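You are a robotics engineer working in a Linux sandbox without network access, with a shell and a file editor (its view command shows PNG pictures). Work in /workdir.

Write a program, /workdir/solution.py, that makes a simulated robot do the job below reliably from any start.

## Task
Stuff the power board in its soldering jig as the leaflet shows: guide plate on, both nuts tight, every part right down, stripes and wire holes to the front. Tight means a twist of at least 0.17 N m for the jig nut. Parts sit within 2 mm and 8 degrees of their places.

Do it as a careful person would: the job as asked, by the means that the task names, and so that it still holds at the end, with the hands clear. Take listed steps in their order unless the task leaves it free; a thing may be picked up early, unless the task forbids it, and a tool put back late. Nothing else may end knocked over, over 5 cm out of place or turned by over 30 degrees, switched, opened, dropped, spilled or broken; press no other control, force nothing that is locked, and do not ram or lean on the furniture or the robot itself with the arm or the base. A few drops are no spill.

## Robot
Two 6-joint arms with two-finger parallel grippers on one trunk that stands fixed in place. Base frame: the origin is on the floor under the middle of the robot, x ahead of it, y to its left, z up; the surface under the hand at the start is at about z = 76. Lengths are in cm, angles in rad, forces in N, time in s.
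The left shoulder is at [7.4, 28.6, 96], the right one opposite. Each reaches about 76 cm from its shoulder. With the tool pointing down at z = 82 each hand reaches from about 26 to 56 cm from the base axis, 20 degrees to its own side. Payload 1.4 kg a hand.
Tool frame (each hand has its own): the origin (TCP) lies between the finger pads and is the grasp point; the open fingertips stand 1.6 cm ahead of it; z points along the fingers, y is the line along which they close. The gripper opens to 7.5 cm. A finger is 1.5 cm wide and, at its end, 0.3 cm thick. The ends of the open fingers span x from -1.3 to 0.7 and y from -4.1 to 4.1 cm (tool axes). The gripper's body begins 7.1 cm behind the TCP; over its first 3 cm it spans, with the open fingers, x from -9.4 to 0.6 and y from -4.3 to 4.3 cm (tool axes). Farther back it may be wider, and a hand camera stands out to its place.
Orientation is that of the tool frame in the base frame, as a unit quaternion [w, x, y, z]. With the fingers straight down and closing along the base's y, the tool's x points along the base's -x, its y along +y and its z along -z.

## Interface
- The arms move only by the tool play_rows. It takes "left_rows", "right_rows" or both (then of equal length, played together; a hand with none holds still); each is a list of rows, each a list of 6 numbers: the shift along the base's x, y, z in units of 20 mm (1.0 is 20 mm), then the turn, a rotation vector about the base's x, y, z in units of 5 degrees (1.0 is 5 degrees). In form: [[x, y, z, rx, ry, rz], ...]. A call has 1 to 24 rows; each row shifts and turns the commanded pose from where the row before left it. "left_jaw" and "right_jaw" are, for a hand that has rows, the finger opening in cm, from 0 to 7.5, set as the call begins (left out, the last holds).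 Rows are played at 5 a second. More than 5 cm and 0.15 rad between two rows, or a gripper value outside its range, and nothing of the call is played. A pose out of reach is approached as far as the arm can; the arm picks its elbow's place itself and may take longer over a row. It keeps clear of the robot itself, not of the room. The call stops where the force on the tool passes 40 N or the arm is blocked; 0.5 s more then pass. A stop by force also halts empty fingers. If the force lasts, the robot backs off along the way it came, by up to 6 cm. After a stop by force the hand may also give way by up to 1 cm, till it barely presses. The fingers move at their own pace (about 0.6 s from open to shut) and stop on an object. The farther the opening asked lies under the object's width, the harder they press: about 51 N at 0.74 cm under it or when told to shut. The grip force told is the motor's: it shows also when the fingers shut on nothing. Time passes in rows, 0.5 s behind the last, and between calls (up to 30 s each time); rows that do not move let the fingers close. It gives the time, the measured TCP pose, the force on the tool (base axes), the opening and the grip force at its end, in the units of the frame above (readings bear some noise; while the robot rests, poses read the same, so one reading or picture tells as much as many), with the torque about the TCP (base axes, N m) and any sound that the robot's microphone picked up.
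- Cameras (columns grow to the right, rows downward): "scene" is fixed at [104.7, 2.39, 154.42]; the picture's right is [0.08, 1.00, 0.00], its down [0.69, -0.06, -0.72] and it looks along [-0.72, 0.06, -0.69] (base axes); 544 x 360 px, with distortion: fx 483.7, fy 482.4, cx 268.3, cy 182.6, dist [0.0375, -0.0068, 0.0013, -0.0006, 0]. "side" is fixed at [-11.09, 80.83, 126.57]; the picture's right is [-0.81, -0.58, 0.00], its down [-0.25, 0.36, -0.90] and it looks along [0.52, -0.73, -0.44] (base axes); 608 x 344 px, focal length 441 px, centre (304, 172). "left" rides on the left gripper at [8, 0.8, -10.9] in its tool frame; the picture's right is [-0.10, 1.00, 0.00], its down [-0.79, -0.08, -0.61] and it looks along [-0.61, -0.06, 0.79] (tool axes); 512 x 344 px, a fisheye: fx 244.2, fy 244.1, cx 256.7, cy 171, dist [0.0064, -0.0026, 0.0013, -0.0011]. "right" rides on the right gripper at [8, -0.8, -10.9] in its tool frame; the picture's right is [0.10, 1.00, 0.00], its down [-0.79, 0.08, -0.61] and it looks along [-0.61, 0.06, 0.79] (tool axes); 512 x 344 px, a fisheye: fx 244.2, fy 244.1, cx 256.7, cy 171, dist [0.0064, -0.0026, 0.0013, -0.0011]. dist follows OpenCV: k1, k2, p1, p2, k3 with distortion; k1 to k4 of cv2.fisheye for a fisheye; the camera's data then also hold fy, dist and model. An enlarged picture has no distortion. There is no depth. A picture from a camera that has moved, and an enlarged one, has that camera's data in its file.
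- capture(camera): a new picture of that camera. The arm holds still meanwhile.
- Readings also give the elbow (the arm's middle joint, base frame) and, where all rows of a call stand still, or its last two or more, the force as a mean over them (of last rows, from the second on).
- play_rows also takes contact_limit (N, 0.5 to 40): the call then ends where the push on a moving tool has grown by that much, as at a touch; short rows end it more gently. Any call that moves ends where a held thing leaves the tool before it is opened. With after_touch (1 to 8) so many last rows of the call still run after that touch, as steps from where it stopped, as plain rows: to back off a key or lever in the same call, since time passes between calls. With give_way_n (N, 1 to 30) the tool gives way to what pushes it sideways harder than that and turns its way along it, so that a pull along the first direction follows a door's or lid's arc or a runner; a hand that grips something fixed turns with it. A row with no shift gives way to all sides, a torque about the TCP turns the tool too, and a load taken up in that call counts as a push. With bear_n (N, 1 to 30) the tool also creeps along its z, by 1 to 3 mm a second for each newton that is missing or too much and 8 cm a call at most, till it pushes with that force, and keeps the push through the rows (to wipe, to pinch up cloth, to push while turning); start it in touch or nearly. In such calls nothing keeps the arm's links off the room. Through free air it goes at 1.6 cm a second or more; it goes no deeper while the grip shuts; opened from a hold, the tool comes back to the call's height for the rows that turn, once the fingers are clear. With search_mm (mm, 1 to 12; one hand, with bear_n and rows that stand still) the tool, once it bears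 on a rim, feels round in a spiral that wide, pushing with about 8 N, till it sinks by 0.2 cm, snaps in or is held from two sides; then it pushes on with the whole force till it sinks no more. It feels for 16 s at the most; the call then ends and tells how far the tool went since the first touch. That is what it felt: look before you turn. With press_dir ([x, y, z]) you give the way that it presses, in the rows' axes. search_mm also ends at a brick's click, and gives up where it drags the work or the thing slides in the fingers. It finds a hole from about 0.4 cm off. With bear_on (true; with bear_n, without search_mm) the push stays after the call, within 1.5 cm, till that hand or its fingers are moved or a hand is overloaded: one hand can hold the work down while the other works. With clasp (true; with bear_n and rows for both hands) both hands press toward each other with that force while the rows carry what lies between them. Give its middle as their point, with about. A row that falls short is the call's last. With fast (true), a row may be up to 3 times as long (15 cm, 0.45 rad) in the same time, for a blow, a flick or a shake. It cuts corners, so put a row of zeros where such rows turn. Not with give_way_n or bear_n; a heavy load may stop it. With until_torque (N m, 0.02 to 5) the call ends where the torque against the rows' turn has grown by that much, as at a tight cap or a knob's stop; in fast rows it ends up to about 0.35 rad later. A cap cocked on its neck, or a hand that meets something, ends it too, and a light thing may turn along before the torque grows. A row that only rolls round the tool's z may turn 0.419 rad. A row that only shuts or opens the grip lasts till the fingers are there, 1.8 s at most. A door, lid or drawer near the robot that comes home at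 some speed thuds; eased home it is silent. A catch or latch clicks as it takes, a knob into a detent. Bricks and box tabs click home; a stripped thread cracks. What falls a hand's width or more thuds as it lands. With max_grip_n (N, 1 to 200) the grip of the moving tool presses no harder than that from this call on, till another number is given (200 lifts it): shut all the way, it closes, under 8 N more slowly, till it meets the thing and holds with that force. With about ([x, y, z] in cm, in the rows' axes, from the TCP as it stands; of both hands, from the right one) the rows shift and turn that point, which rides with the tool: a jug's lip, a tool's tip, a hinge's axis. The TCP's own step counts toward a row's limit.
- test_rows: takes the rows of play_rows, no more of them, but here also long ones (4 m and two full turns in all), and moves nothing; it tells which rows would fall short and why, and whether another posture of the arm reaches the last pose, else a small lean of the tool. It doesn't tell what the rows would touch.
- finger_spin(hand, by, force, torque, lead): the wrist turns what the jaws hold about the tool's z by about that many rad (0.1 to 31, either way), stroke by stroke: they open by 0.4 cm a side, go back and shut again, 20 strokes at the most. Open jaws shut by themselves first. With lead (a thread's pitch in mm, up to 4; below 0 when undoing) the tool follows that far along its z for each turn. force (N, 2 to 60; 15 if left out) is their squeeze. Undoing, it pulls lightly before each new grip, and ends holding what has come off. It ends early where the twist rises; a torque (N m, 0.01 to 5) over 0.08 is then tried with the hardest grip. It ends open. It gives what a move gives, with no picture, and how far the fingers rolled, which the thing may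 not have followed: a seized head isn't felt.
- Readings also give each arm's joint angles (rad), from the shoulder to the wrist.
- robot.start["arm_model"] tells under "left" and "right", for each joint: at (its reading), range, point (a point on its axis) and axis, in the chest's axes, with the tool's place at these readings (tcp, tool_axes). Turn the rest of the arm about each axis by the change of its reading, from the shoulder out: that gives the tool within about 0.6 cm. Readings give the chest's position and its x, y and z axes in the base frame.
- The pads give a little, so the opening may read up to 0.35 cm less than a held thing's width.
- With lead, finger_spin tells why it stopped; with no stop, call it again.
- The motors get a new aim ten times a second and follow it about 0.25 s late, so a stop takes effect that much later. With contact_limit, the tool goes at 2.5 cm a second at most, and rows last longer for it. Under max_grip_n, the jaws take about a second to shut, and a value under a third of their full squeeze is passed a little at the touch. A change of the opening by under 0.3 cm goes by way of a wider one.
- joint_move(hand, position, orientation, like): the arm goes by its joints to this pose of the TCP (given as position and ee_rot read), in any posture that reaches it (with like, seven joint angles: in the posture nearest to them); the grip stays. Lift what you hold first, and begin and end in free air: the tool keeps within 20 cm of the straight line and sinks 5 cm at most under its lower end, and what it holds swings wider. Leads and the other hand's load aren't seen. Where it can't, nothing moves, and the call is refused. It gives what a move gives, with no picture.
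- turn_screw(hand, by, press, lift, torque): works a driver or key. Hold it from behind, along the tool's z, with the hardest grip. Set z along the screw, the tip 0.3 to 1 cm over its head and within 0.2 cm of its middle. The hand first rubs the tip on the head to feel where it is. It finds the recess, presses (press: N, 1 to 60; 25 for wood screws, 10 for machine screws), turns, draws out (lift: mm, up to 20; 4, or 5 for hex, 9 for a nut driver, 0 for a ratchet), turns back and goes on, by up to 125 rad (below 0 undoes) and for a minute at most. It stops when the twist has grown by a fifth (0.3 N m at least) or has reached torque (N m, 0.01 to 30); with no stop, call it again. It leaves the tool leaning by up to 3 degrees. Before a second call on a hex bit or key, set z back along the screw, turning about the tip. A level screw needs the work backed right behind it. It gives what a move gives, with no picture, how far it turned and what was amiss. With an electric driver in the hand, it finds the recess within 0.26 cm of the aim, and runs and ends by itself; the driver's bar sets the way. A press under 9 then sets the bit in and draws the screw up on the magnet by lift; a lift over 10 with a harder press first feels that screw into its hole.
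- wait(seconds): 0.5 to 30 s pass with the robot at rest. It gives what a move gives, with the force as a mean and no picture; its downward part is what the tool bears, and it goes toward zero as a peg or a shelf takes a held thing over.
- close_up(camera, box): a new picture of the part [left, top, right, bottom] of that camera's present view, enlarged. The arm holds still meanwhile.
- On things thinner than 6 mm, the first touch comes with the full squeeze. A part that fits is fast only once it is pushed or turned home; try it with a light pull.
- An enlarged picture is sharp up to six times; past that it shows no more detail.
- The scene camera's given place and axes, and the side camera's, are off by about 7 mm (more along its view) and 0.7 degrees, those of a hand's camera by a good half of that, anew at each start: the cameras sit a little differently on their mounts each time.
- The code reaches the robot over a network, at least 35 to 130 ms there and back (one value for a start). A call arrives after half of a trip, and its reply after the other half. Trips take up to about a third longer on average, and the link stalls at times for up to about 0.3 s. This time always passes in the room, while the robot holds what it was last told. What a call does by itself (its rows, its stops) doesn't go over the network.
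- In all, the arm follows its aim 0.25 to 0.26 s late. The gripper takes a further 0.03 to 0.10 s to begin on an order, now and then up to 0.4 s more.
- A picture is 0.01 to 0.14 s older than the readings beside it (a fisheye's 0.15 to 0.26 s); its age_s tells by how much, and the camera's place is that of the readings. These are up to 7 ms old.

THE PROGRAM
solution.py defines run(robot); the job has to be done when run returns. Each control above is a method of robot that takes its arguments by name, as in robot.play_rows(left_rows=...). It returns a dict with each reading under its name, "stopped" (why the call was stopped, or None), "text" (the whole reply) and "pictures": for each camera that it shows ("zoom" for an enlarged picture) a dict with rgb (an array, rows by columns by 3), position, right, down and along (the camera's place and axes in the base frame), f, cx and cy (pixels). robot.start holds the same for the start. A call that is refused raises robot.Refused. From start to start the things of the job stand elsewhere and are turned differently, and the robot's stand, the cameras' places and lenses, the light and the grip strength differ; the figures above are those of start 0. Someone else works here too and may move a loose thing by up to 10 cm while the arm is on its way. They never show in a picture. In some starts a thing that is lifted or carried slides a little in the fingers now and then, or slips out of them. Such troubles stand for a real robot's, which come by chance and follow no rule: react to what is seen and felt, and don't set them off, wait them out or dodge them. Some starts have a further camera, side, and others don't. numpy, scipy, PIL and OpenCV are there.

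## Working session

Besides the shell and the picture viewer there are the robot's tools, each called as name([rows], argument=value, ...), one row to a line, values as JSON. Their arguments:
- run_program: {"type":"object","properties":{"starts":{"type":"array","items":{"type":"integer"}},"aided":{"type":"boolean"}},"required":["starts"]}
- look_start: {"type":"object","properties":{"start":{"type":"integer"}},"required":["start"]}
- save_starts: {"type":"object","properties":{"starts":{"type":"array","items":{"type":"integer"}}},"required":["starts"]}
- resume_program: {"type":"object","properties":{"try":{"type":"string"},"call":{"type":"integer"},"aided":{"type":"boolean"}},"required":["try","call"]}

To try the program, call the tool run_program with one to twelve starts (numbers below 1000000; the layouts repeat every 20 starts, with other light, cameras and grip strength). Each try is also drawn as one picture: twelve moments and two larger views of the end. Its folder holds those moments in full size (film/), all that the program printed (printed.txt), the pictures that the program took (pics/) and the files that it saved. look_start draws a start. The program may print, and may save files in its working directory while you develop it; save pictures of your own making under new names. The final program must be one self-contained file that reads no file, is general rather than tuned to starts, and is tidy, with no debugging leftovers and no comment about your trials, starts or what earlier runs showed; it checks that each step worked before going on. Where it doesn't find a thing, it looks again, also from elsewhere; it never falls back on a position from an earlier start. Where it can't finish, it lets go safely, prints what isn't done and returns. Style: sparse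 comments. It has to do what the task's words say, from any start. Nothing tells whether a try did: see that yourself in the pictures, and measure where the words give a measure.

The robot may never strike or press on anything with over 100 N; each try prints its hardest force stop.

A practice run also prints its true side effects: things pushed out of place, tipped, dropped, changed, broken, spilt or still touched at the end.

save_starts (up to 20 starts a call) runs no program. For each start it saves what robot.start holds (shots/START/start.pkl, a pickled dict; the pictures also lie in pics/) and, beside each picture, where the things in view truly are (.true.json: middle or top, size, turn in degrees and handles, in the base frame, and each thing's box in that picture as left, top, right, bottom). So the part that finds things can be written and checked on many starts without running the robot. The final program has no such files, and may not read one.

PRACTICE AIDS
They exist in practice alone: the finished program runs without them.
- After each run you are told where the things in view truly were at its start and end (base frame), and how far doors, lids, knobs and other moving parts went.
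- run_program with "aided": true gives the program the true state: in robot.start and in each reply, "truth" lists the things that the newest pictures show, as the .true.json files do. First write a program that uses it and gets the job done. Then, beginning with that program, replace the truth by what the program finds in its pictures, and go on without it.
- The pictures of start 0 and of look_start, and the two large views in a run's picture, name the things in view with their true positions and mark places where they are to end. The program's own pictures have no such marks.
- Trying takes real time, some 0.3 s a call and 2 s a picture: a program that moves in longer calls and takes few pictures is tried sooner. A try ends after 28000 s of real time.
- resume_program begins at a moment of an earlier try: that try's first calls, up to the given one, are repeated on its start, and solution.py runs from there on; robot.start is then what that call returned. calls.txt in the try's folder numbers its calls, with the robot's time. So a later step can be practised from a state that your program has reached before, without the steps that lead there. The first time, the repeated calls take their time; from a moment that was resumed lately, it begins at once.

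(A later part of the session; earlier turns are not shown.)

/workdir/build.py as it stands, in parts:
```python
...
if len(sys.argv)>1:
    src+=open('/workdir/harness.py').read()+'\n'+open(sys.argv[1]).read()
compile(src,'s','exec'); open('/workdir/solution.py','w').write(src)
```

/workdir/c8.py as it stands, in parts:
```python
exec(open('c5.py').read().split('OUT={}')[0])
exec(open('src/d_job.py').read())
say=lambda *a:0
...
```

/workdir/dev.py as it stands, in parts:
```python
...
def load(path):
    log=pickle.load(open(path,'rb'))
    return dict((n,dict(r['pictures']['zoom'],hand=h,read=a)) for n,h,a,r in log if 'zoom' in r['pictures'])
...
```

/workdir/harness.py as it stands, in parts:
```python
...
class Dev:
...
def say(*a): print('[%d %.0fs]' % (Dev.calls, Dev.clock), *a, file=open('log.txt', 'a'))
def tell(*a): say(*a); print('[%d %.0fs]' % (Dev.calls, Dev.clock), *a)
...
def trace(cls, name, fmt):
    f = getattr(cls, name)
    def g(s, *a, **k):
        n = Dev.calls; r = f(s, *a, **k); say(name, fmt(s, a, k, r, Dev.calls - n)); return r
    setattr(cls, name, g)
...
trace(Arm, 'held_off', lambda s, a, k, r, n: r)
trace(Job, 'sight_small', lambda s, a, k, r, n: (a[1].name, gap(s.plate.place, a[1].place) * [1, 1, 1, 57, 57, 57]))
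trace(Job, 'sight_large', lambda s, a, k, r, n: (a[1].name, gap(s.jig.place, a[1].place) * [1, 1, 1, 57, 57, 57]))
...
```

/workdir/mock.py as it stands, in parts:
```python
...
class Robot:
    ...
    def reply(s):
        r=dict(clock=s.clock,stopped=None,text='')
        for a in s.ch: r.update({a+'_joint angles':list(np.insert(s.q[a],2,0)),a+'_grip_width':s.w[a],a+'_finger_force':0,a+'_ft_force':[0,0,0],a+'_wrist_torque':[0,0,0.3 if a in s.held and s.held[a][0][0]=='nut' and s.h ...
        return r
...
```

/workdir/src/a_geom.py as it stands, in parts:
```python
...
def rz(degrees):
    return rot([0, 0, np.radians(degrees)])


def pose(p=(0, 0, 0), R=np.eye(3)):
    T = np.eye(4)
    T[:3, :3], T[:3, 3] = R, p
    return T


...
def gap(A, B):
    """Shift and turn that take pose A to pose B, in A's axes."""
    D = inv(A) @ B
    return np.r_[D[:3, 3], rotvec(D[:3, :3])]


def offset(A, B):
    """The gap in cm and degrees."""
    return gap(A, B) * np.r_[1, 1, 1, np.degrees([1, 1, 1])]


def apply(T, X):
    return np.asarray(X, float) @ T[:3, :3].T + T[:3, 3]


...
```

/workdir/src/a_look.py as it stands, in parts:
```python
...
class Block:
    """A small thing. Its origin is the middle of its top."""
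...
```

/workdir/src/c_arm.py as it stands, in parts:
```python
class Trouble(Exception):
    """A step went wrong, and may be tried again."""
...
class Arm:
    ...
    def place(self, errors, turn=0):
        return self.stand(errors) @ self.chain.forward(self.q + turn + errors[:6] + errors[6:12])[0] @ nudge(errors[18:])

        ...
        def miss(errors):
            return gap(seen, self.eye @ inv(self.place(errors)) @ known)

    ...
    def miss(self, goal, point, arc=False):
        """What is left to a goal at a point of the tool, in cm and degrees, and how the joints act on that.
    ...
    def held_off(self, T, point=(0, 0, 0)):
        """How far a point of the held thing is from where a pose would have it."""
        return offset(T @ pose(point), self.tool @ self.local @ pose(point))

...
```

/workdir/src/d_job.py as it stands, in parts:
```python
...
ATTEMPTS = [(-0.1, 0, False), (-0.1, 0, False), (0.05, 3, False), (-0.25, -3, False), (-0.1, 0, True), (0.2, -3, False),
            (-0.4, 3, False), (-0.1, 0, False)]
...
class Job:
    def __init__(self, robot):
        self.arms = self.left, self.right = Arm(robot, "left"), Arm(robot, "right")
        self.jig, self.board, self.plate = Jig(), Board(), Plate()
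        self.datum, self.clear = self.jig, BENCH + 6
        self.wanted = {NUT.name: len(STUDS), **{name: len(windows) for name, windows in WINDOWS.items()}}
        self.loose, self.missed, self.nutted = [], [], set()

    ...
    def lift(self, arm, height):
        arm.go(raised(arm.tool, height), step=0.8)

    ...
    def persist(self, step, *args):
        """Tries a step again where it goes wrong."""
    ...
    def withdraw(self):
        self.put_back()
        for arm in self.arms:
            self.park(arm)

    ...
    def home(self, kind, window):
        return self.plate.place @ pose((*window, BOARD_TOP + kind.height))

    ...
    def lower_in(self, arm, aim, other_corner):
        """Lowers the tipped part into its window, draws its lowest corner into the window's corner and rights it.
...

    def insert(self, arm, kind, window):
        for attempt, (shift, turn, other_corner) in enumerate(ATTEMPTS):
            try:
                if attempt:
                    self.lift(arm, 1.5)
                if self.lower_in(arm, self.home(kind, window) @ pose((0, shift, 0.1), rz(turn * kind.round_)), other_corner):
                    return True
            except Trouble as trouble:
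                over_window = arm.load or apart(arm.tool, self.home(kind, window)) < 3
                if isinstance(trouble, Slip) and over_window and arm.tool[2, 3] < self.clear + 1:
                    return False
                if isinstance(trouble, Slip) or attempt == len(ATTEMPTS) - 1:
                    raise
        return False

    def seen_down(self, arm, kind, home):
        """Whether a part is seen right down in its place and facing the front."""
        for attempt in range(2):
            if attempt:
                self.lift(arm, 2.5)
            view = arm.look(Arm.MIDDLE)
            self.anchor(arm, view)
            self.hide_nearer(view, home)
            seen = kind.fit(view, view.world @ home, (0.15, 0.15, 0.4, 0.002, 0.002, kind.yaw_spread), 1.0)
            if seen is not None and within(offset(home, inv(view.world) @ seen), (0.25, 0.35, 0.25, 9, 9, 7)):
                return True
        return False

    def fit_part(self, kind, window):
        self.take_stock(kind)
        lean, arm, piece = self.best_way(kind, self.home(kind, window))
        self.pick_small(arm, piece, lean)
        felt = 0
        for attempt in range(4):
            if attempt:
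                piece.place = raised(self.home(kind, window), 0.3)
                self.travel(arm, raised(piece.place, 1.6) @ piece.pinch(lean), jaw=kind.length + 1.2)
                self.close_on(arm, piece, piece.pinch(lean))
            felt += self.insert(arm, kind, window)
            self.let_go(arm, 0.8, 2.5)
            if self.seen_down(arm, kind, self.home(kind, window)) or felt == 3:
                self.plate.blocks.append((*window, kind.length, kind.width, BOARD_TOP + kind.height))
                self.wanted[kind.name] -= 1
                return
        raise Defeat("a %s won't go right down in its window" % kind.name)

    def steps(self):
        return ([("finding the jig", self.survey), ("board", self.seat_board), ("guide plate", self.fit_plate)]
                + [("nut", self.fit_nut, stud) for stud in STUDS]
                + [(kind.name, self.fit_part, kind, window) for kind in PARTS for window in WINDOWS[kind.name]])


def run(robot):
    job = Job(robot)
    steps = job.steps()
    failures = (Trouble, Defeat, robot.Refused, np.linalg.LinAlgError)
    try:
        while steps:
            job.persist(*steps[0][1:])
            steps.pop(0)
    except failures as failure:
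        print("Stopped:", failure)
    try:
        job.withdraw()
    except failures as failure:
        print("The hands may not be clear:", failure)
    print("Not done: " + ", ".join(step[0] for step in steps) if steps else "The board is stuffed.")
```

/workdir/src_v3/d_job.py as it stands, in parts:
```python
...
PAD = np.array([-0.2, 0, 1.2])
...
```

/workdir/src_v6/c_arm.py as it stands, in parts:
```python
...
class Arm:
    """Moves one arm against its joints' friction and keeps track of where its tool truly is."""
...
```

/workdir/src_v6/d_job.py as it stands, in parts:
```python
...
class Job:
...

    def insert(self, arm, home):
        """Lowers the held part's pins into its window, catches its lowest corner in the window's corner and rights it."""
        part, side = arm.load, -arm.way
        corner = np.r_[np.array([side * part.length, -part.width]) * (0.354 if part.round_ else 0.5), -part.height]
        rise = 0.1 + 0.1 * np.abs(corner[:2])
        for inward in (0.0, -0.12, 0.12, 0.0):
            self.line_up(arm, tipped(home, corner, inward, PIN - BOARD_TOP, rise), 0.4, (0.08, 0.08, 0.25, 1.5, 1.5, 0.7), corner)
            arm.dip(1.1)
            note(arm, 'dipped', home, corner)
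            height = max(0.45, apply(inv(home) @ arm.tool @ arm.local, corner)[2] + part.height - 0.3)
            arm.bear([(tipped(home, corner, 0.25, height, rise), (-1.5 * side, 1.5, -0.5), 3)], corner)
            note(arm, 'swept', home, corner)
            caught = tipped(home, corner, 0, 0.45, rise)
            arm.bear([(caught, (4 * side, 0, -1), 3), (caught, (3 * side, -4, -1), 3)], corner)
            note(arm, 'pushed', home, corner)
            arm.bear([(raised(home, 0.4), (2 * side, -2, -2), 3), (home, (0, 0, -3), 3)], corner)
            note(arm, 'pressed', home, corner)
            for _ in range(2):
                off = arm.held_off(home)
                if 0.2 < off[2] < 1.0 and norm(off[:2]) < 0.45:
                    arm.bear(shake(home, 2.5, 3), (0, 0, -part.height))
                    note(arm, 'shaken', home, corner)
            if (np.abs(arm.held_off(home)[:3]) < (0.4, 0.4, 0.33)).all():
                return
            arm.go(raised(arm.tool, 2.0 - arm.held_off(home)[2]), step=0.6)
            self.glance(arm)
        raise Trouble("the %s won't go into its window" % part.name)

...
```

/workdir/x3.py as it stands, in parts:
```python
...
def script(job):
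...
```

```bash
cd /workdir && cat src/b_view.py mock.py x3.py cl.py crop.py; ls runs | tail -8
```

```text
class View:
    """An undistorted picture from a hand's camera. Poses given to it map a thing's axes to the camera's."""

    def __init__(self, picture):
        self.rgb = picture["rgb"]
        self.f = picture["f"]
        self.centre = np.array([picture["cx"], picture["cy"]])
        self.size = np.array(self.rgb.shape[1::-1])
        self.smooth = cv2.GaussianBlur(self.rgb.astype(np.float32), (0, 0), 0.7)
        self.hidden = np.zeros(self.rgb.shape[:2], np.uint8)

    def project(self, T, X):
        Y = apply(T, X)
        return Y[..., :2] / np.maximum(Y[..., 2:], 0.5) * self.f + self.centre

    def hide(self, T, X, margin=3):
        hull = cv2.convexHull(np.clip(self.project(T, X), -5000, 5000).astype(np.int32))
        cv2.fillConvexPoly(self.hidden, hull, 1)
        cv2.polylines(self.hidden, [hull], True, 1, 2 * margin)

    def shows(self, u, margin=3):
        inside = ((u > margin) & (u < self.size - 1 - margin)).all(-1)
        i = np.clip(np.rint(u), 0, self.size - 1).astype(int)
        return inside & (self.hidden[i[..., 1], i[..., 0]] == 0)

    def sample(self, u, image=None):
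        u = np.asarray(u, np.float32)
        flat = u.reshape(-1, 2)
        flat = np.resize(flat, (len(flat) // 1024 + 1, 1024, 2))
        image = self.smooth if image is None else image
        out = cv2.remap(image, flat, None, cv2.INTER_LINEAR, borderMode=cv2.BORDER_REPLICATE)
        return out.reshape((-1,) + image.shape[2:])[:u.size // 2].reshape(u.shape[:-1] + image.shape[2:])

    def normals(self, T, edges):
        u = self.project(T, edges[:, :3])
        t = self.project(T, edges[:, :3] + 0.01 * edges[:, 3:6]) - u
        t /= norm(t, axis=1, keepdims=True) + 1e-9
        return u, np.c_[-t[:, 1], t[:, 0]]

    def find_edges(self, T, edges, reach, colour=None, least=2.0):
        """For each model point, the strongest step in the picture along its normal."""
        u, n = self.normals(T, edges)
        s = np.arange(-reach - 1, reach + 1.01, 0.5)
        t = np.c_[n[:, 1], -n[:, 0]]
        spots = u[:, None, None] + n[:, None, None] * s[:, None, None] + t[:, None, None] * np.array([-1.5, 0, 1.5])[:, None]
        profile = self.sample(spots).mean(2)
        if colour is not None:
            profile = np.where(np.abs(edges[:, 6:, None]) == COLOUR, self.sample(spots, colour).mean(2)[..., None], profile)
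        step = profile[:, 2:] - profile[:, :-2]
        power = norm(step, axis=2) * (step.sum(2) * edges[:, 6:] >= 0)
        s = s[1:-1]
        k = np.arange(len(u))
        i = np.argmax((power * np.exp(-0.5 * (s / reach) ** 2))[:, 1:-1], axis=1) + 1
        for _ in range(2):
            i = np.clip(i + (power[k, i + 1] > power[k, i]) - (power[k, i - 1] > power[k, i]), 1, len(s) - 2)
        a, b, c = power[k, i - 1], power[k, i], power[k, i + 1]
        d = s[i] + 0.5 * np.clip(0.5 * (a - c) / np.minimum(a - 2 * b + c, -1e-6), -1, 1)
        seen = self.shows(u)
        found = u + n * d[:, None]
        return found, n, seen, seen & (b > least) & self.shows(found)

    def fit(self, T, model, spread, reaches=(6, 3, 1.5), colour=None, least=2.0, prior=None):
        """Moves T till the model's edges lie on the picture's. Returns it with the share of points that agree."""
        prior = T if prior is None else prior
        weight = 1 / np.maximum(np.asarray(spread, float), 1e-6)
        for reach in reaches:
            edges = model(inv(T)[:3, 3]) if callable(model) else model
            found, n, seen, good = self.find_edges(T, edges, reach, colour, least)
            X, found, n = edges[good, :3], found[good], n[good]
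            for _ in range(4):
                Y = apply(T, X)
                miss = ((Y[:, :2] / Y[:, 2:] * self.f + self.centre - found) * n).sum(1)
                g = np.c_[n, -(n * Y[:, :2]).sum(1) / Y[:, 2]] * self.f / Y[:, 2:] @ T[:3, :3]
                J = np.c_[g, np.cross(X, g)]
                w = 1 / (1 + (miss / max(0.5, reach / 3)) ** 2) / max(0.7, reach / 3) ** 2
                H = J.T @ (J * w[:, None]) + np.diag(weight ** 2)
                T = T @ nudge(-np.linalg.solve(H, J.T @ (w * miss) + weight ** 2 * gap(prior, T)))
        self.covariance = inv(H)
        self.points = int((np.abs(miss) < 1).sum())
        self.share = self.points / max(seen.sum(), 12)
        return T, self.share

    def balance(self, grey):
        """Sorts the pixels by colour, given how the grey of the fingers looks."""
        c = self.smooth / (grey / grey.mean()).astype(np.float32)
        self.redness = np.maximum(c[..., 0] - c[..., 1], 0)
        total = c.sum(2) + 10
        self.tint = np.dstack([3 * (c[..., 0] - c[..., 1]) / total,
                               3 * ((c[..., 0] + c[..., 1]) / 2 - c[..., 2]) / total,
                               0.2 * np.log(total / (grey.sum() + 10), dtype=np.float32)])
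        tints = np.array([t for _, t in PALETTE], np.float32)
        self.labels = np.argmax(self.tint @ tints.T - (tints ** 2).sum(1) / 2, axis=2)

    def where(self, *colours):
        return np.isin([name for name, _ in PALETTE], colours)[self.labels] & (self.hidden == 0)

    def share_of(self, T, points, *colours):
        """The share of these points in sight that have one of the colours."""
        u = self.project(T, points[:, :3])
        u = np.rint(u[self.shows(u)]).astype(int)
        return self.where(*colours)[u[:, 1], u[:, 0]].sum() / max(len(u), 1)

    def contrast(self, *colours):
        """+1 on these colours, -1 on others, 0 where the view is hidden."""
        return cv2.GaussianBlur(2 * self.where(*colours).astype(np.float32) - (self.hidden == 0), (0, 0), 1.0)

    def scan(self, thing, centre, radius, yaws):
        """Level poses at the centre's height where the view is like a thing's stencil of +1 and -1, the best first."""
        n, m = int(radius / thing.cell), int(thing.extent / thing.cell)
        grid = np.stack(np.meshgrid(*[np.arange(-n - m, n + m + 1) * thing.cell] * 2), -1)
        X, image, layers = np.dstack([grid, 0 * grid[..., 0]]) + centre, thing.image(self), []
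        for level in thing.levels:
            u = self.project(self.world, X + (0, 0, level))
            layers.append(self.sample(u, image) * (self.shows(u) & (apply(self.world, X)[..., 2] > 1)))
        top, scores = cv2.GaussianBlur(np.min(layers, 0).astype(np.float32), (0, 0), 3 * thing.cell), []
        for yaw in yaws:
            local = grid[n:-n, n:-n] @ rz(yaw)[:2, :2]
            form = thing.stencil(local[..., 0], local[..., 1]).astype(np.float32)
            form /= 2 * np.where(form > 0, (form > 0).sum(), (form < 0).sum())
            scores.append(cv2.matchTemplate(top, form, cv2.TM_CCORR))
        best = np.max(scores, 0)
        peaks = np.argwhere((best > thing.enough) & (best == cv2.dilate(best, np.ones((15, 15)))))
        return [pose(X[j + m, i + m], rz(yaws[np.argmax([s[j, i] for s in scores])]))
                for j, i in sorted(peaks, key=lambda p: -best[tuple(p)])]
"""Ideal stand-in for the robot and the vision, to catch errors in the job's logic."""
import sys,os,pickle
os.makedirs('/tmp/mock',exist_ok=True); code=open('/workdir/solution.py').read(); os.chdir('/tmp/mock'); open('log.txt','w')
exec(compile(code,'/workdir/solution.py','exec'))
START=pickle.load(open('/workdir/shots/%s/start.pkl'%sys.argv[1],'rb')); DX=float(sys.argv[2]) if len(sys.argv)>2 else 0
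TRUE={'transformer':[(52.4,-8.4)],'ring choke':[(52.4,-15.2)],'large capacitor':[(52.4,-21.6),(52.4,-27.6)],'small capacitor':[(47.2,-21.6),(47.2,-27.6)],
 'film capacitor':[(47,-8.4),(47,-14.8)],'relay':[(42.2,y) for y in (-8.4,-14.8,-21.6,-27.6)],'three-way terminal':[(37.6,y) for y in (-14.8,-21.6,-27.6)],'two-way terminal':[(37.6,-8.4)]}
W=[[k,pose((x,y,77.5+SIZES[k][2]),rz(-90))] for k in TRUE for x,y in TRUE[k]]+[['nut',pose((35.8,y,78.2),rz(-90))] for y in (6,14)]
W+=[['jig',pose((46.4,10,79.37),rz(-90))],['board',pose((45.2,30.5,77.8))],['guide plate',pose((45.2,45.5,78.2))]]
for w in W: w[1][0,3]+=DX
Arm.BAND=Arm.BAND*1e-3; Arm.PLAY=Arm.PLAY*0; Arm.STIFFNESS=Arm.STIFFNESS*100; Arm.SCATTER=Arm.SCATTER*0.1
class Robot:
    class Refused(Exception): pass
    def __init__(s):
        s.start=START; chest=pose(START["chest position"], rot(rotvec(np.array(START["chest axes"]).T)))
        s.ch={a:Chain(START['arm_model'][a],chest) for a in('left','right')}; s.q={a:np.array(START[a+'_joint angles'])[Chain.JOINTS] for a in s.ch}
        s.w={a:7.5 for a in s.ch}; s.held={}; s.clock=0; s.turn=0
    def T(s,a): return s.ch[a].forward(s.q[a])[0]
    def reply(s):
        r=dict(clock=s.clock,stopped=None,text='')
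        for a in s.ch: r.update({a+'_joint angles':list(np.insert(s.q[a],2,0)),a+'_grip_width':s.w[a],a+'_finger_force':0,a+'_ft_force':[0,0,0],a+'_wrist_torque':[0,0,0.3 if a in s.held and s.held[a][0][0]=='nut' and s.held[a][0][1][2,3]<80.95 else 0.08],a+'_position':list(s.T(a)[:3,3])})
        return r
    def play_rows(s,**k):
        for a in s.ch:
            if a+'_rows' not in k: continue
            rows=k[a+'_rows']; assert 1<=len(rows)<=24; s.clock+=len(rows)*0.2+0.6
            if a+'_jaw' in k:
                j=k[a+'_jaw']; s.held.pop(a,None); s.w[a]=j
                for w in W:
                    p,L={'board':((0,1.2,1.5),3.4),'guide plate':((0,-2,1.1),3.0),'jig':((0,0,-99),1)}.get(w[0]) or ((0,0,-0.6),SIZES[w[0]][0])
                    if norm(apply(w[1],p)-apply(s.T(a),PAD))<1.2 and j<L: s.held[a]=(w,inv(s.T(a))@w[1]); s.w[a]=L-0.05
            T=s.T(a)
            for r in rows:
                f=3 if k.get('fast') else 1; assert norm(r[:3])*2<=5*f and np.radians(norm(r[3:])*5)<=0.15*f
                T=pose(T[:3,3]+2*np.array(r[:3]),rot(np.radians(5*np.array(r[3:])))@T[:3,:3]); s.q[a]=s.ch[a].solve(T,s.q[a])
            if a in s.held:
                w,l=s.held[a]; w[1]=s.T(a)@l
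                if w[0]=='nut' and k.get('until_torque') and w[1][2,3]<81.0: return dict(s.reply(),stopped='torque')
                if w[0]=='nut' and (k.get('fast') or k.get('until_torque')): w[1][2,3]=max(80.9,w[1][2,3]-0.15)
        return s.reply()
    def close_up(s,camera,box):
        s.clock+=0.2; s.cam=camera
        return dict(pictures=dict(zoom=dict(rgb=np.full((64,64,3),100,np.uint8),f=30,cx=32,cy=32)),stopped=None,text='',clock=s.clock)
R=Robot()
def cam(): return getattr(Dev.job,R.cam).eye@inv(R.T(R.cam))
def nearest(name,view,T,d):
    view.covariance=np.diag([1e-4]*3+[1e-6]*3); view.points=99; view.marks.append((T,np.zeros((1,7)),1.0))
    c=[cam()@w[1] for w in W if w[0]==name and norm((cam()@w[1]-T)[:3,3])<d]
    if c and name=='nut': c=[pose(c[0][:3,3],T[:3,:3])]
    return c[0] if c else None
Large.match=lambda s,v,T,slack,level=False: nearest(s.name,v,T,2*slack+0.3)
Large.seek=lambda s,v,c,r,y: nearest(s.name,v,v.world@pose(c),r)
Block.fit=lambda s,v,T,spread,sunk=0: nearest(s.name,v,T,1.0)
for c in (Block,Terminal,Choke,Can): c.marked=lambda *a: True
View.scan=lambda v,k,c,r,y: [w[1] for w in W if w[0]==k.name and norm(w[1][:2,3]-c[:2])<min(r,11)]
View.share_of=lambda *a: 1.0
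def learn(s): s.grey=np.ones(3)*50; return True
Arm.learn_camera=learn
if len(sys.argv)>3: exec(sys.argv[3])
run(R)
BIAS = np.array([0, -0.1, 0.1])
VARIANTS = [(-1, 1, 3), (1, 1, 3), (-1, 0, 3), (1, 0, 3), (-1, 1, 2), (1, 1, 2), (-1, 1, 4.5), (1, 1, 4.5)]
def trial(job, arm, home, ty, big, push):
    part = arm.load
    half = np.array([part.length, part.width]) * (0.354 if part.round_ else 0.5)
    rise = min(0.3, 0.36 * half.min()) * (1 if big else 0.6)
    aim = home @ pose(BIAS)
    def at(inward, height): return tipped(aim, corner, inward, height, rise)
    for ty in (ty, -1):
        toward = np.array([-arm.way, ty]); corner = np.r_[toward * half, -part.height]
        if arm.reaches(at(0, 1.6) @ inv(arm.local), 0.98): break
    def force(x, y, z): return np.r_[toward * (x, y), -z]
    out = []
    def mark(word):
        c = apply(inv(aim) @ arm.tool @ arm.local, corner) - corner
        note(arm, word, aim, corner); out.append('%s %5.2f %5.2f %5.2f' % (word[:2], *(-toward * c[:2]), c[2])); return c
    n = Dev.calls
    job.line_up(arm, at(0, 1.2), 0.35, (0.12, 0.12, 0.25, 1.5, 1.5, 0.6), corner)
    mark('hover')
    arm.creep([(at(0, 1.15), force(0, 0, 0), 2), (at(0.22, 0.8), force(0, 0, 0), 2), (at(0.22, 0.55 - rise), force(0, 0, 0), 2)], corner)
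    level = min(mark('dipped')[2], 0.85 - rise) - 0.1
    arm.creep([(at((-0.1, 0.22), level), force(push, 0, 0.5), 3), (at(-0.1, level - 0.05), force(0.3 * push, push, 0.5), 3),
               (at((-0.2, -0.1), level - 0.07), force(push, 0.5 * push, 0.5), 2)], corner)
    mark('pushed')
    arm.bear([(at(0, level), force(2, 2, 1.5), 1), (raised(aim, 0.35), force(1.5, 1.5, 2), 5)], corner)
    mark('righted')
    arm.creep([(raised(aim, -0.1), force(1, 1, 4), 3), (raised(aim, -0.2), force(0, 0, 5), 2)], corner)
    c = mark('seated')
    stage = 0
    if 0.2 < c[2] < 1.0:
        stage = 1
        arm.bear([(turned(aim, 0.2, yaw), force(1.5, 1.5, 2.5), 2) for yaw in (2, -2, 2, 0)] + [(aim, force(0, 0, 4), 2)], corner)
        c = mark('wiggled')
    if 0.2 < c[2] < 1.0:
        stage = 2
        arm.bear(shake(aim, 3, 2), (0, 0, -part.height))
        c = mark('xshaken')
    say('TRIAL', part.name[:7].replace(' ', '_'), arm.side, Dev.lean, 'ty', ty, 'big', big, 'push', push, 'stage', stage if c[2] < 0.2 else 9, 'calls', Dev.calls - n,
        'rise %.2f yaw %.1f |' % (rise, arm.held_off(aim)[5]), ' | '.join(out))
    return stage if c[2] < 0.2 else 9
def trials(job, k, w, side, least, n=8):
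    kind = PARTS[k]; window = WINDOWS[kind.name][w]; arm = getattr(job, side)
    home = job.plate.place @ pose((*window, BOARD_TOP + kind.height))
    job.wanted[kind.name] = len(WINDOWS[kind.name]) - len([b for b in job.plate.blocks if b[2:4] == (kind.length, kind.width)])
    job.take_stock(kind)
    lean, piece = min(((job.least_lean(arm, kind, p.place, home), p) for p in job.pieces(kind)), key=lambda a: a[0])
    Dev.lean = lean = max(lean, least)
    job.pick(arm, piece, piece.pinch(lean))
    res = []
    for i in range(n + 4):
        res.append(trial(job, arm, home, *VARIANTS[(i + Dev.shift) % 8]))
        if i >= n - 1 and res[-1] < 9 or i == n + 3: break
        arm.go(raised(arm.tool, 2.0 - arm.held_off(home)[2]), step=0.6)
        job.glance(arm)
    job.glance(arm)
    job.let_go(arm, 0.8, 2.5)
    job.plate.blocks.append((*window, kind.length, kind.width, BOARD_TOP + kind.height))
    r = job.stands_off(arm, kind, home)
    tell(kind.name[:7], side, lean, ''.join(map(str, res)), r is not None and r[[0, 1, 2, 5]] * [1, 1, 1, 57])
def attempt(job, step, *args):
    for left in (1, 0):
        try: return step(*args)
        except Trouble as t:
            tell('TROUBLE', t)
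            try: job.put_back()
            except Trouble as t: tell('TROUBLE2', t)
def script(job):
    y = round(Dev.robot.start['left_position'][1], 1)
    Dev.shift = int(y * 10) % 8
    job.persist(job.survey)
    job.persist(job.seat_board)
    job.persist(job.fit_plate)
    job.calibrate(job.right); say('plate done')
    if y > 8.3:
        for stud in STUDS: attempt(job, job.fit_nut, stud); tell('nut done')
        attempt(job, trials, job, 5, 0, 'right', 0)
    elif y > 5.8:
        for a in ((1, 0, 'left', 30), (2, 1, 'left', 39), (4, 0, 'left', 33), (4, 1, 'left', 45)): attempt(job, trials, job, *a)
    else:
        for a in ((0, 0, 'left', 12), (3, 0, 'right', 24), (6, 0, 'left', 39), (7, 0, 'right', 33)): attempt(job, trials, job, *a)
import sys,re,glob
f=glob.glob('runs/'+sys.argv[1]+'/log.txt') or glob.glob('runs/'+sys.argv[1]+'/printed.txt')
a,b=int(sys.argv[2]),int(sys.argv[3]); pat=sys.argv[4] if len(sys.argv)>4 else ''
n=0
for l in open(f[0]):
    m=re.match(r'\[(\d+) ',l)
    if m: n=int(m[1])
    if a<=n<=b and re.search(pat,l): print(re.sub(r' +',' ',re.sub(r"array|[(),']",'',l)).replace('[ ','[').rstrip()[:220])
import sys,glob,pickle,cv2,numpy as np
from mont import mont
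ims=[]
for a in sys.argv[1:]:
    p=a.split(':'); run,n=p[0],int(p[1])
    f=min(glob.glob('runs/%s/o*.jpg'%run),key=lambda f:abs(int(f[-8:-4])-n))
    im=cv2.imread(f)[:,:,::-1]; im=(255*(im/255.)**0.8).astype(np.uint8)
    if len(p)>2:
        x,y,w=map(int,p[2].split(',')); im=cv2.resize(im[y:y+w,x:x+w],(400,400),interpolation=cv2.INTER_CUBIC)
    else: im=cv2.resize(im,(400,400),interpolation=cv2.INTER_AREA)
    cv2.putText(im,run[4:]+' '+f[-8:-4],(4,394),0,.5,(255,255,0),1); ims.append(im)
mont(ims,'v/a.png',4)
025_start13
025_start15
025_start3
025_start4
025_start5
025_start6
025_start7
025_start9
```

```bash
cd /workdir && python - <<'E'
import re
p='src/d_job.py'; s=open(p).read()
old=s[s.index("    def insert(self, arm, kind, window):"):s.index("    def seen_down(")]
new='''    def insert(self, arm, home):
        """Tells whether it felt the held part go right down into its window."""
        for attempt, (shift, turn, other_corner) in enumerate(ATTEMPTS):
            try:
                if attempt:
                    self.lift(arm, 1.5)
                if self.lower_in(arm, home @ pose((0, shift, 0.1), rz(turn * arm.load.round_)), other_corner):
                    return True
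            except Slip:
                if norm(apply(arm.tool, PAD) - home[:3, 3]) > 1.5:
                    raise
                break
            except Trouble:
                if attempt == len(ATTEMPTS) - 1:
                    raise
        return False

'''
s=s.replace(old,new).replace("felt += self.insert(arm, kind, window)","felt += self.insert(arm, self.home(kind, window))")
open(p,'w').write(s)

p='harness.py'; s=open(p).read()
old=s[s.index("trace(Job, 'sight_small'"):s.index("def run(robot):")]
new='''trace(Arm, 'dip', lambda s, a, k, r, n: a)
trace(Arm, 'creep', lambda s, a, k, r, n: (s.held_off(a[0][-1][0], a[1]), 'F', np.array(s.reply[s.side + '_ft_force'])))
trace(Arm, 'bear', lambda s, a, k, r, n: (len(a[0]), 'F', np.array(s.reply[s.side + '_ft_force']), 'Tz', s.torque, s.reply['stopped']))
trace(Job, 'sight_small', lambda s, a, k, r, n: (a[1].name, [offset(s.plate.place, T) for T in r]))
trace(Job, 'sight_large', lambda s, a, k, r, n: (a[1].name, offset(s.jig.place, a[1].place)))
trace(Job, 'take_stock', lambda s, a, k, r, n: n and [(p.name[:5], gap(s.plate.place, p.place)[:3]) for p in s.loose])
trace(Job, 'turning_room', lambda s, a, k, r, n: (r[0].side, r[1:]))
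trace(Job, 'best_way', lambda s, a, k, r, n: (r[0], r[1].side, r[2].place[:3, 3]))
trace(Job, 'regrip', lambda s, a, k, r, n: r)
trace(Job, 'twist', lambda s, a, k, r, n: (a[2], r, a[0].torque, a[0].squeeze))
trace(Job, 'firm_stroke', lambda s, a, k, r, n: r)
trace(Job, 'lower_in', lambda s, a, k, r, n: (r, n, a[2]))
trace(Job, 'seen_down', lambda s, a, k, r, n: (r, n))
trace(Job, 'anchor', lambda s, a, k, r, n: r)
_observe, _check, _bfit = Arm.observe, Job.check_load, Block.fit
def observe(s, view, *a, **k):
    T = s.tool; r = _observe(s, view, *a, **k); say('observe', s.side, -s.miss(T, (0, 0, 0))[0], view.points); return r
def check(s, arm, view, aloft):
    L = arm.local; _check(s, arm, view, aloft); say('load', arm.load.name, aloft, 'NOT SEEN' if L is arm.local else offset(L, arm.local), '%.2f' % view.marks[-1][2], view.points)
def bfit(s, view, T, spread, sunk=0.0):
    r = _bfit(s, view, T, spread, sunk)
    if sunk: say('sunkfit', s.name, r is not None and offset(T, r), '%.2f' % view.share, view.points)
    return r
Arm.observe, Job.check_load, Block.fit = observe, check, bfit
def noisy(s, *a):
    Exception.__init__(s, *a); say('TROUBLE', *a)
Trouble.__init__ = noisy
'''
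s=s.replace(old,new)
open(p,'w').write(s)

open('x4.py','w').write('''def script(job):
    out = []
    for i, step in enumerate(job.steps()):
        t, n = Dev.clock, Dev.calls
        say('STEP', step[0], step[2:][-1:])
        try:
            job.persist(*step[1:])
        except (Trouble, Defeat, Dev.robot.Refused, np.linalg.LinAlgError) as e:
            tell('FAILED', step[0], e)
            if i < 3: break
        out.append('%s %d' % (step[0][:5], Dev.calls - n))
    print(', '.join(out))
    job.withdraw()
''')

p='mock.py'; s=open(p).read()
s=s.replace("a+'_finger_force':0,","a+'_finger_force':30*(a in s.held),").replace("[0,0,0.3 if a in s.held and s.held[a][0][0]=='nut' and s.held[a][0][1][2,3]<80.95 else 0.08]","[0,0,0.5 if a in s.held and s.held[a][0][0]=='nut' and s.held[a][0][1][2,3]<81.1 else 0.08]")
s=s.replace("w[1][2,3]<81.0: return","w[1][2,3]<81.1: return").replace("max(80.9,","max(81.05,").replace("view.points=99;","view.points=199; view.share=1.0;")
open(p,'w').write(s)
E
python build.py x4.py && time python mock.py 0 && grep -E "turning_room|best_way|TROUBLE" /tmp/mock/log.txt
```

```text
findi 16, board 19, guide 24, nut 69, nut 57, two-w 25, three 33, three 22, three 21, relay 22, relay 21, relay 22, relay 21, small 21, small 21, film  22, film  21, ring  22, trans 22, large 22, large 21
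[545 809s] END wall 51
[68 101s] turning_room ('right', (25, 95, -35))
[128 201s] turning_room ('left', (10, 95, -125))
[188 307s] best_way (12, 'left', array([37.6, -8.4, 79.6]))
[221 355s] best_way (30, 'left', array([ 37.6, -14.8,  79.6]))
[243 387s] best_way (15, 'right', array([ 37.6 , -21.6 ,  79.61]))
[265 417s] best_way (12, 'right', array([ 37.6 , -27.6 ,  79.61]))
[286 445s] best_way (18, 'left', array([42.2, -8.4, 79.6]))
[308 478s] best_way (36, 'left', array([ 42.2 , -14.8 ,  79.61]))
[329 506s] best_way (18, 'right', array([ 42.2 , -21.6 ,  79.61]))
[351 536s] best_way (12, 'right', array([ 42.2 , -27.6 ,  79.61]))
[372 564s] best_way (24, 'right', array([ 47.2 , -21.6 ,  80.01]))
[393 592s] best_way (18, 'right', array([ 47.2 , -27.6 ,  80.01]))
[414 620s] best_way (30, 'left', array([47.  , -8.4 , 79.71]))
[436 653s] best_way (45, 'left', array([ 47.  , -14.8 ,  79.71]))
[457 681s] best_way (48, 'right', array([ 52.4 , -15.2 ,  80.81]))
[479 712s] best_way (39, 'left', array([52.4 , -8.4 , 80.61]))
[501 746s] best_way (36, 'right', array([ 52.4 , -21.6 ,  81.01]))
[523 777s] best_way (27, 'right', array([ 52.4 , -27.6 ,  81.01]))
real	0m52.068s
user	0m51.171s
sys	0m0.390s
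```

run_program(starts=[20,21])

```text
start 20: the program ran to its end; ended at 1299 s after 823 calls; force stops 1, the hardest at 40 N; side effects: none; picture: runs/026_start20/film.png
truly, at the start (base frame, cm): bare power board middle [45.2, 30.5, 79.0], turned 0.0 degrees; guide plate middle [45.2, 45.5, 78.9], turned 0.0 degrees; transformer middle [52.4, -8.4, 78.8], turned -90.0 degrees; ring choke middle [52.4, -15.2, 78.9], turned -90.0 degrees; large capacitor middle [52.4, -21.6, 79.0], turned -90.0 degrees; large capacitor middle [52.4, -27.6, 79.0], turned -90.0 degrees; small capacitor middle [47.2, -21.6, 78.5], turned -90.0 degrees; small capacitor middle [47.2, -27.6, 78.5], turned -90.0 degrees; film capacitor middle [47.0, -8.4, 78.3], turned -90.0 degrees; film capacitor middle [47.0, -14.8, 78.3], turned -90.0 degrees; relay middle [42.2, -8.4, 78.3], turned -90.0 degrees; relay middle [42.2, -14.8, 78.3], turned -90.0 degrees; relay middle [42.2, -21.6, 78.3], turned -90.0 degrees; relay middle [42.2, -27.6, 78.3], turned -90.0 degrees; three-way terminal middle [37.6, -14.8, 78.3], turned -90.0 degrees; three-way terminal middle [37.6, -21.6, 78.3], turned -90.0 degrees
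truly, at the end (base frame, cm): bare power board middle [46.4, 10.0, 80.2], turned -90.0 degrees; guide plate middle [46.3, 10.0, 80.6], turned -90.0 degrees; transformer middle [52.4, -8.4, 78.8], turned -90.0 degrees; ring choke middle [51.1, 12.0, 80.4], turned -90.0 degrees; large capacitor middle [50.8, 7.0, 80.6], turned -89.0 degrees; large capacitor middle [50.8, 2.6, 80.6], turned -87.0 degrees; small capacitor middle [47.3, 5.6, 80.1], turned -89.0 degrees; small capacitor middle [47.3, 2.2, 80.1], turned -89.0 degrees; film capacitor middle [47.0, 18.1, 79.9], turned -91.0 degrees; film capacitor middle [47.0, 14.3, 79.9], turned -90.0 degrees; relay middle [44.2, 18.0, 79.9], turned -90.0 degrees; relay middle [44.2, 14.5, 79.9], turned -91.0 degrees; relay middle [44.1, 5.6, 79.9], turned -90.0 degrees; relay middle [44.1, 2.0, 79.9], turned -90.0 degrees; three-way terminal middle [41.3, 12.5, 79.9], turned -90.0 degrees; three-way terminal middle [41.2, 7.6, 79.9], turned -90.0 degrees
Trying again: a two-way terminal isn't where it was
Trying again: no arm reaches both a transformer and its window
Trying again: no arm reaches both a transformer and its window
Trying again: no arm reaches both a transformer and its window
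Trying again: no arm reaches both a transformer and its window
Trying again: no arm reaches both a transformer and its window
[758 1198s] FAILED transformer no arm reaches both a transformer and its window
findi 18, board 19, guide 43, nut 153, nut 93, two-w 47, three 83, three 30, three 21, relay 24, relay 33, relay 26, relay 25, small 32, small 28, film  30, film  25, ring  28, trans 0, large 39, large 25
[823 1299s] END wall 4385

start 21: the program ran to its end; ended at 1384 s after 937 calls; force stops 0; side effects: none; picture: runs/026_start21/film.png
truly, at the start (base frame, cm): bare power board middle [45.2, 30.5, 79.0], turned 0.0 degrees; guide plate middle [45.2, 45.5, 78.9], turned 0.0 degrees; transformer middle [52.4, -8.4, 78.8], turned -90.0 degrees; ring choke middle [52.4, -15.2, 78.9], turned -90.0 degrees; large capacitor middle [52.4, -21.6, 79.0], turned -90.0 degrees; large capacitor middle [52.4, -27.6, 79.0], turned -90.0 degrees; small capacitor middle [47.2, -21.6, 78.5], turned -90.0 degrees; small capacitor middle [47.2, -27.6, 78.5], turned -90.0 degrees; film capacitor middle [47.0, -8.4, 78.3], turned -90.0 degrees; film capacitor middle [47.0, -14.8, 78.3], turned -90.0 degrees; relay middle [42.2, -8.4, 78.3], turned -90.0 degrees; relay middle [42.2, -14.8, 78.3], turned -90.0 degrees; relay middle [42.2, -21.6, 78.3], turned -90.0 degrees; relay middle [42.2, -27.6, 78.3], turned -90.0 degrees; three-way terminal middle [37.6, -14.8, 78.3], turned -90.0 degrees; three-way terminal middle [37.6, -21.6, 78.3], turned -90.0 degrees
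truly, at the end (base frame, cm): bare power board middle [46.4, 10.0, 80.2], turned -90.0 degrees; guide plate middle [46.3, 10.0, 80.6], turned -90.0 degrees; transformer middle [50.4, 17.2, 80.4], turned -91.0 degrees; ring choke middle [51.1, 12.0, 80.4], turned -91.0 degrees; large capacitor middle [50.8, 6.9, 80.6], turned -90.0 degrees; large capacitor middle [50.7, 2.5, 80.6], turned -91.0 degrees; small capacitor middle [47.3, 5.6, 80.1], turned -86.0 degrees; small capacitor middle [47.3, 2.2, 80.1], turned -88.0 degrees; film capacitor middle [47.0, 18.0, 79.9], turned -91.0 degrees; film capacitor middle [47.0, 14.2, 79.9], turned -91.0 degrees; relay middle [44.2, 18.0, 79.9], turned -90.0 degrees; relay middle [44.2, 14.4, 79.9], turned -90.0 degrees; relay middle [44.1, 5.6, 79.9], turned -90.0 degrees; relay middle [44.0, 2.0, 79.9], turned -90.0 degrees; three-way terminal middle [41.3, 12.4, 79.9], turned -91.0 degrees; three-way terminal middle [41.2, 7.6, 79.9], turned -91.0 degrees
findi 18, board 23, guide 31, nut 208, nut 93, two-w 27, three 22, three 32, three 21, relay 109, relay 22, relay 28, relay 26, small 67, small 25, film  26, film  44, ring  24, trans 34, large 34, large 22
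[937 1384s] END wall 5000
```

```bash
cd /workdir; nproc; uptime; ls runs/026_start20 | grep -v '^[od][0-9]' ; ls -la --time-style=full-iso runs/026_start20/o*.jpg | awk 'NR%12==1{print $7,$9}' | cut -c1-8,19- ; tail -5 runs/026_start20/calls.txt
```

```text
2
 04:40:55 up 11:00,  0 users,  load average: 0.04, 0.03, 0.05
calls.txt
film
film.png
log.txt
moves.pkl
pics
printed.txt
solution.py
03:15:44 runs/026_start20/o0003.jpg
03:17:23 runs/026_start20/o0031.jpg
03:21:36 runs/026_start20/o0080.jpg
03:25:40 runs/026_start20/o0126.jpg
03:32:34 runs/026_start20/o0206.jpg
03:40:20 runs/026_start20/o0279.jpg
03:47:26 runs/026_start20/o0338.jpg
03:49:46 runs/026_start20/o0381.jpg
03:54:06 runs/026_start20/o0444.jpg
03:56:52 runs/026_start20/o0488.jpg
04:00:33 runs/026_start20/o0533.jpg
04:04:40 runs/026_start20/o0578.jpg
04:09:35 runs/026_start20/o0624.jpg
04:12:44 runs/026_start20/o0664.jpg
04:17:03 runs/026_start20/o0714.jpg
04:21:42 runs/026_start20/o0764.jpg
04:26:07 runs/026_start20/o0808.jpg
819 1292.0 s play_rows
820 1292.1 s close_up
821 1294.3 s play_rows
822 1294.4 s close_up
823 1298.9 s play_rows
```

View /workdir/runs/026_start21/film.png

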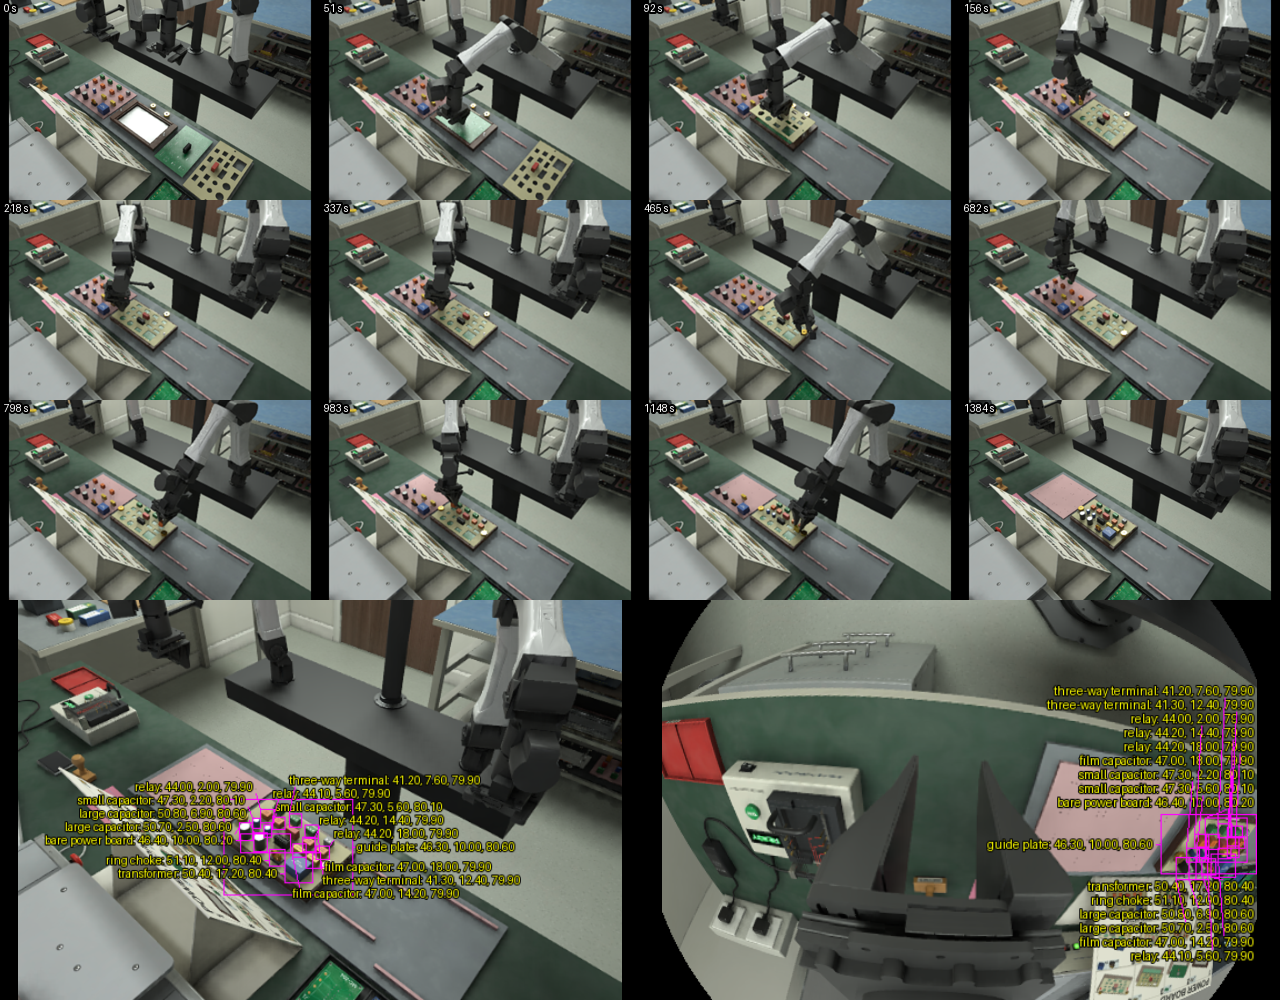

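```bash
cd /workdir && for d in runs/024_* runs/025_* runs/026_*; do echo $d $(grep END $d/printed.txt) $(ls $d/o*.jpg | wc -l) $(ls -l --time-style=full-iso $d/o*.jpg | awk '{print $7}' | sort | sed -n '1p;$p' | cut -c1-8); done
```

```text
runs/024_start1 [899 1460s] END wall 4611 258 00:00:04 23:59:59
runs/024_start12 [346 624s] END wall 2018 73 00:01:45 23:58:14
runs/024_start15 [388 767s] END wall 2170 105 00:03:26 23:59:17
runs/024_start3 [418 718s] END wall 2455 83 00:02:33 23:59:30
runs/024_start4 [254 457s] END wall 1516 61 23:32:53 23:57:55
runs/024_start5 [686 976s] END wall 3157 175 00:00:01 23:59:58
runs/024_start6 [712 1045s] END wall 3395 180 00:00:04 23:59:59
runs/024_start7 [662 977s] END wall 3292 173 00:00:04 23:59:58
runs/025_start0 [623 970s] END wall 4452 152 01:13:58 02:27:54
runs/025_start1 [437 676s] END wall 3014 130 01:13:56 02:03:53
runs/025_start10 [469 720s] END wall 3491 120 01:14:52 02:12:47
runs/025_start12 [670 1261s] END wall 4897 112 01:13:59 02:35:19
runs/025_start13 [596 932s] END wall 4323 144 01:14:54 02:26:40
runs/025_start15 [674 1215s] END wall 5499 128 01:14:52 02:46:16
runs/025_start3 [534 887s] END wall 4034 109 01:13:50 02:20:49
runs/025_start4 [459 939s] END wall 2492 151 01:12:54 01:54:09
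runs/025_start5 [539 842s] END wall 3643 143 01:12:54 02:13:21
runs/025_start6 [450 672s] END wall 2957 132 01:12:52 02:01:53
runs/025_start7 [505 785s] END wall 3594 141 01:12:53 02:12:32
runs/025_start9 [521 782s] END wall 3738 132 01:14:49 02:16:51
runs/026_start20 [823 1299s] END wall 4385 196 03:15:44 04:28:34
runs/026_start21 [937 1384s] END wall 5000 219 03:15:44 04:38:50
```

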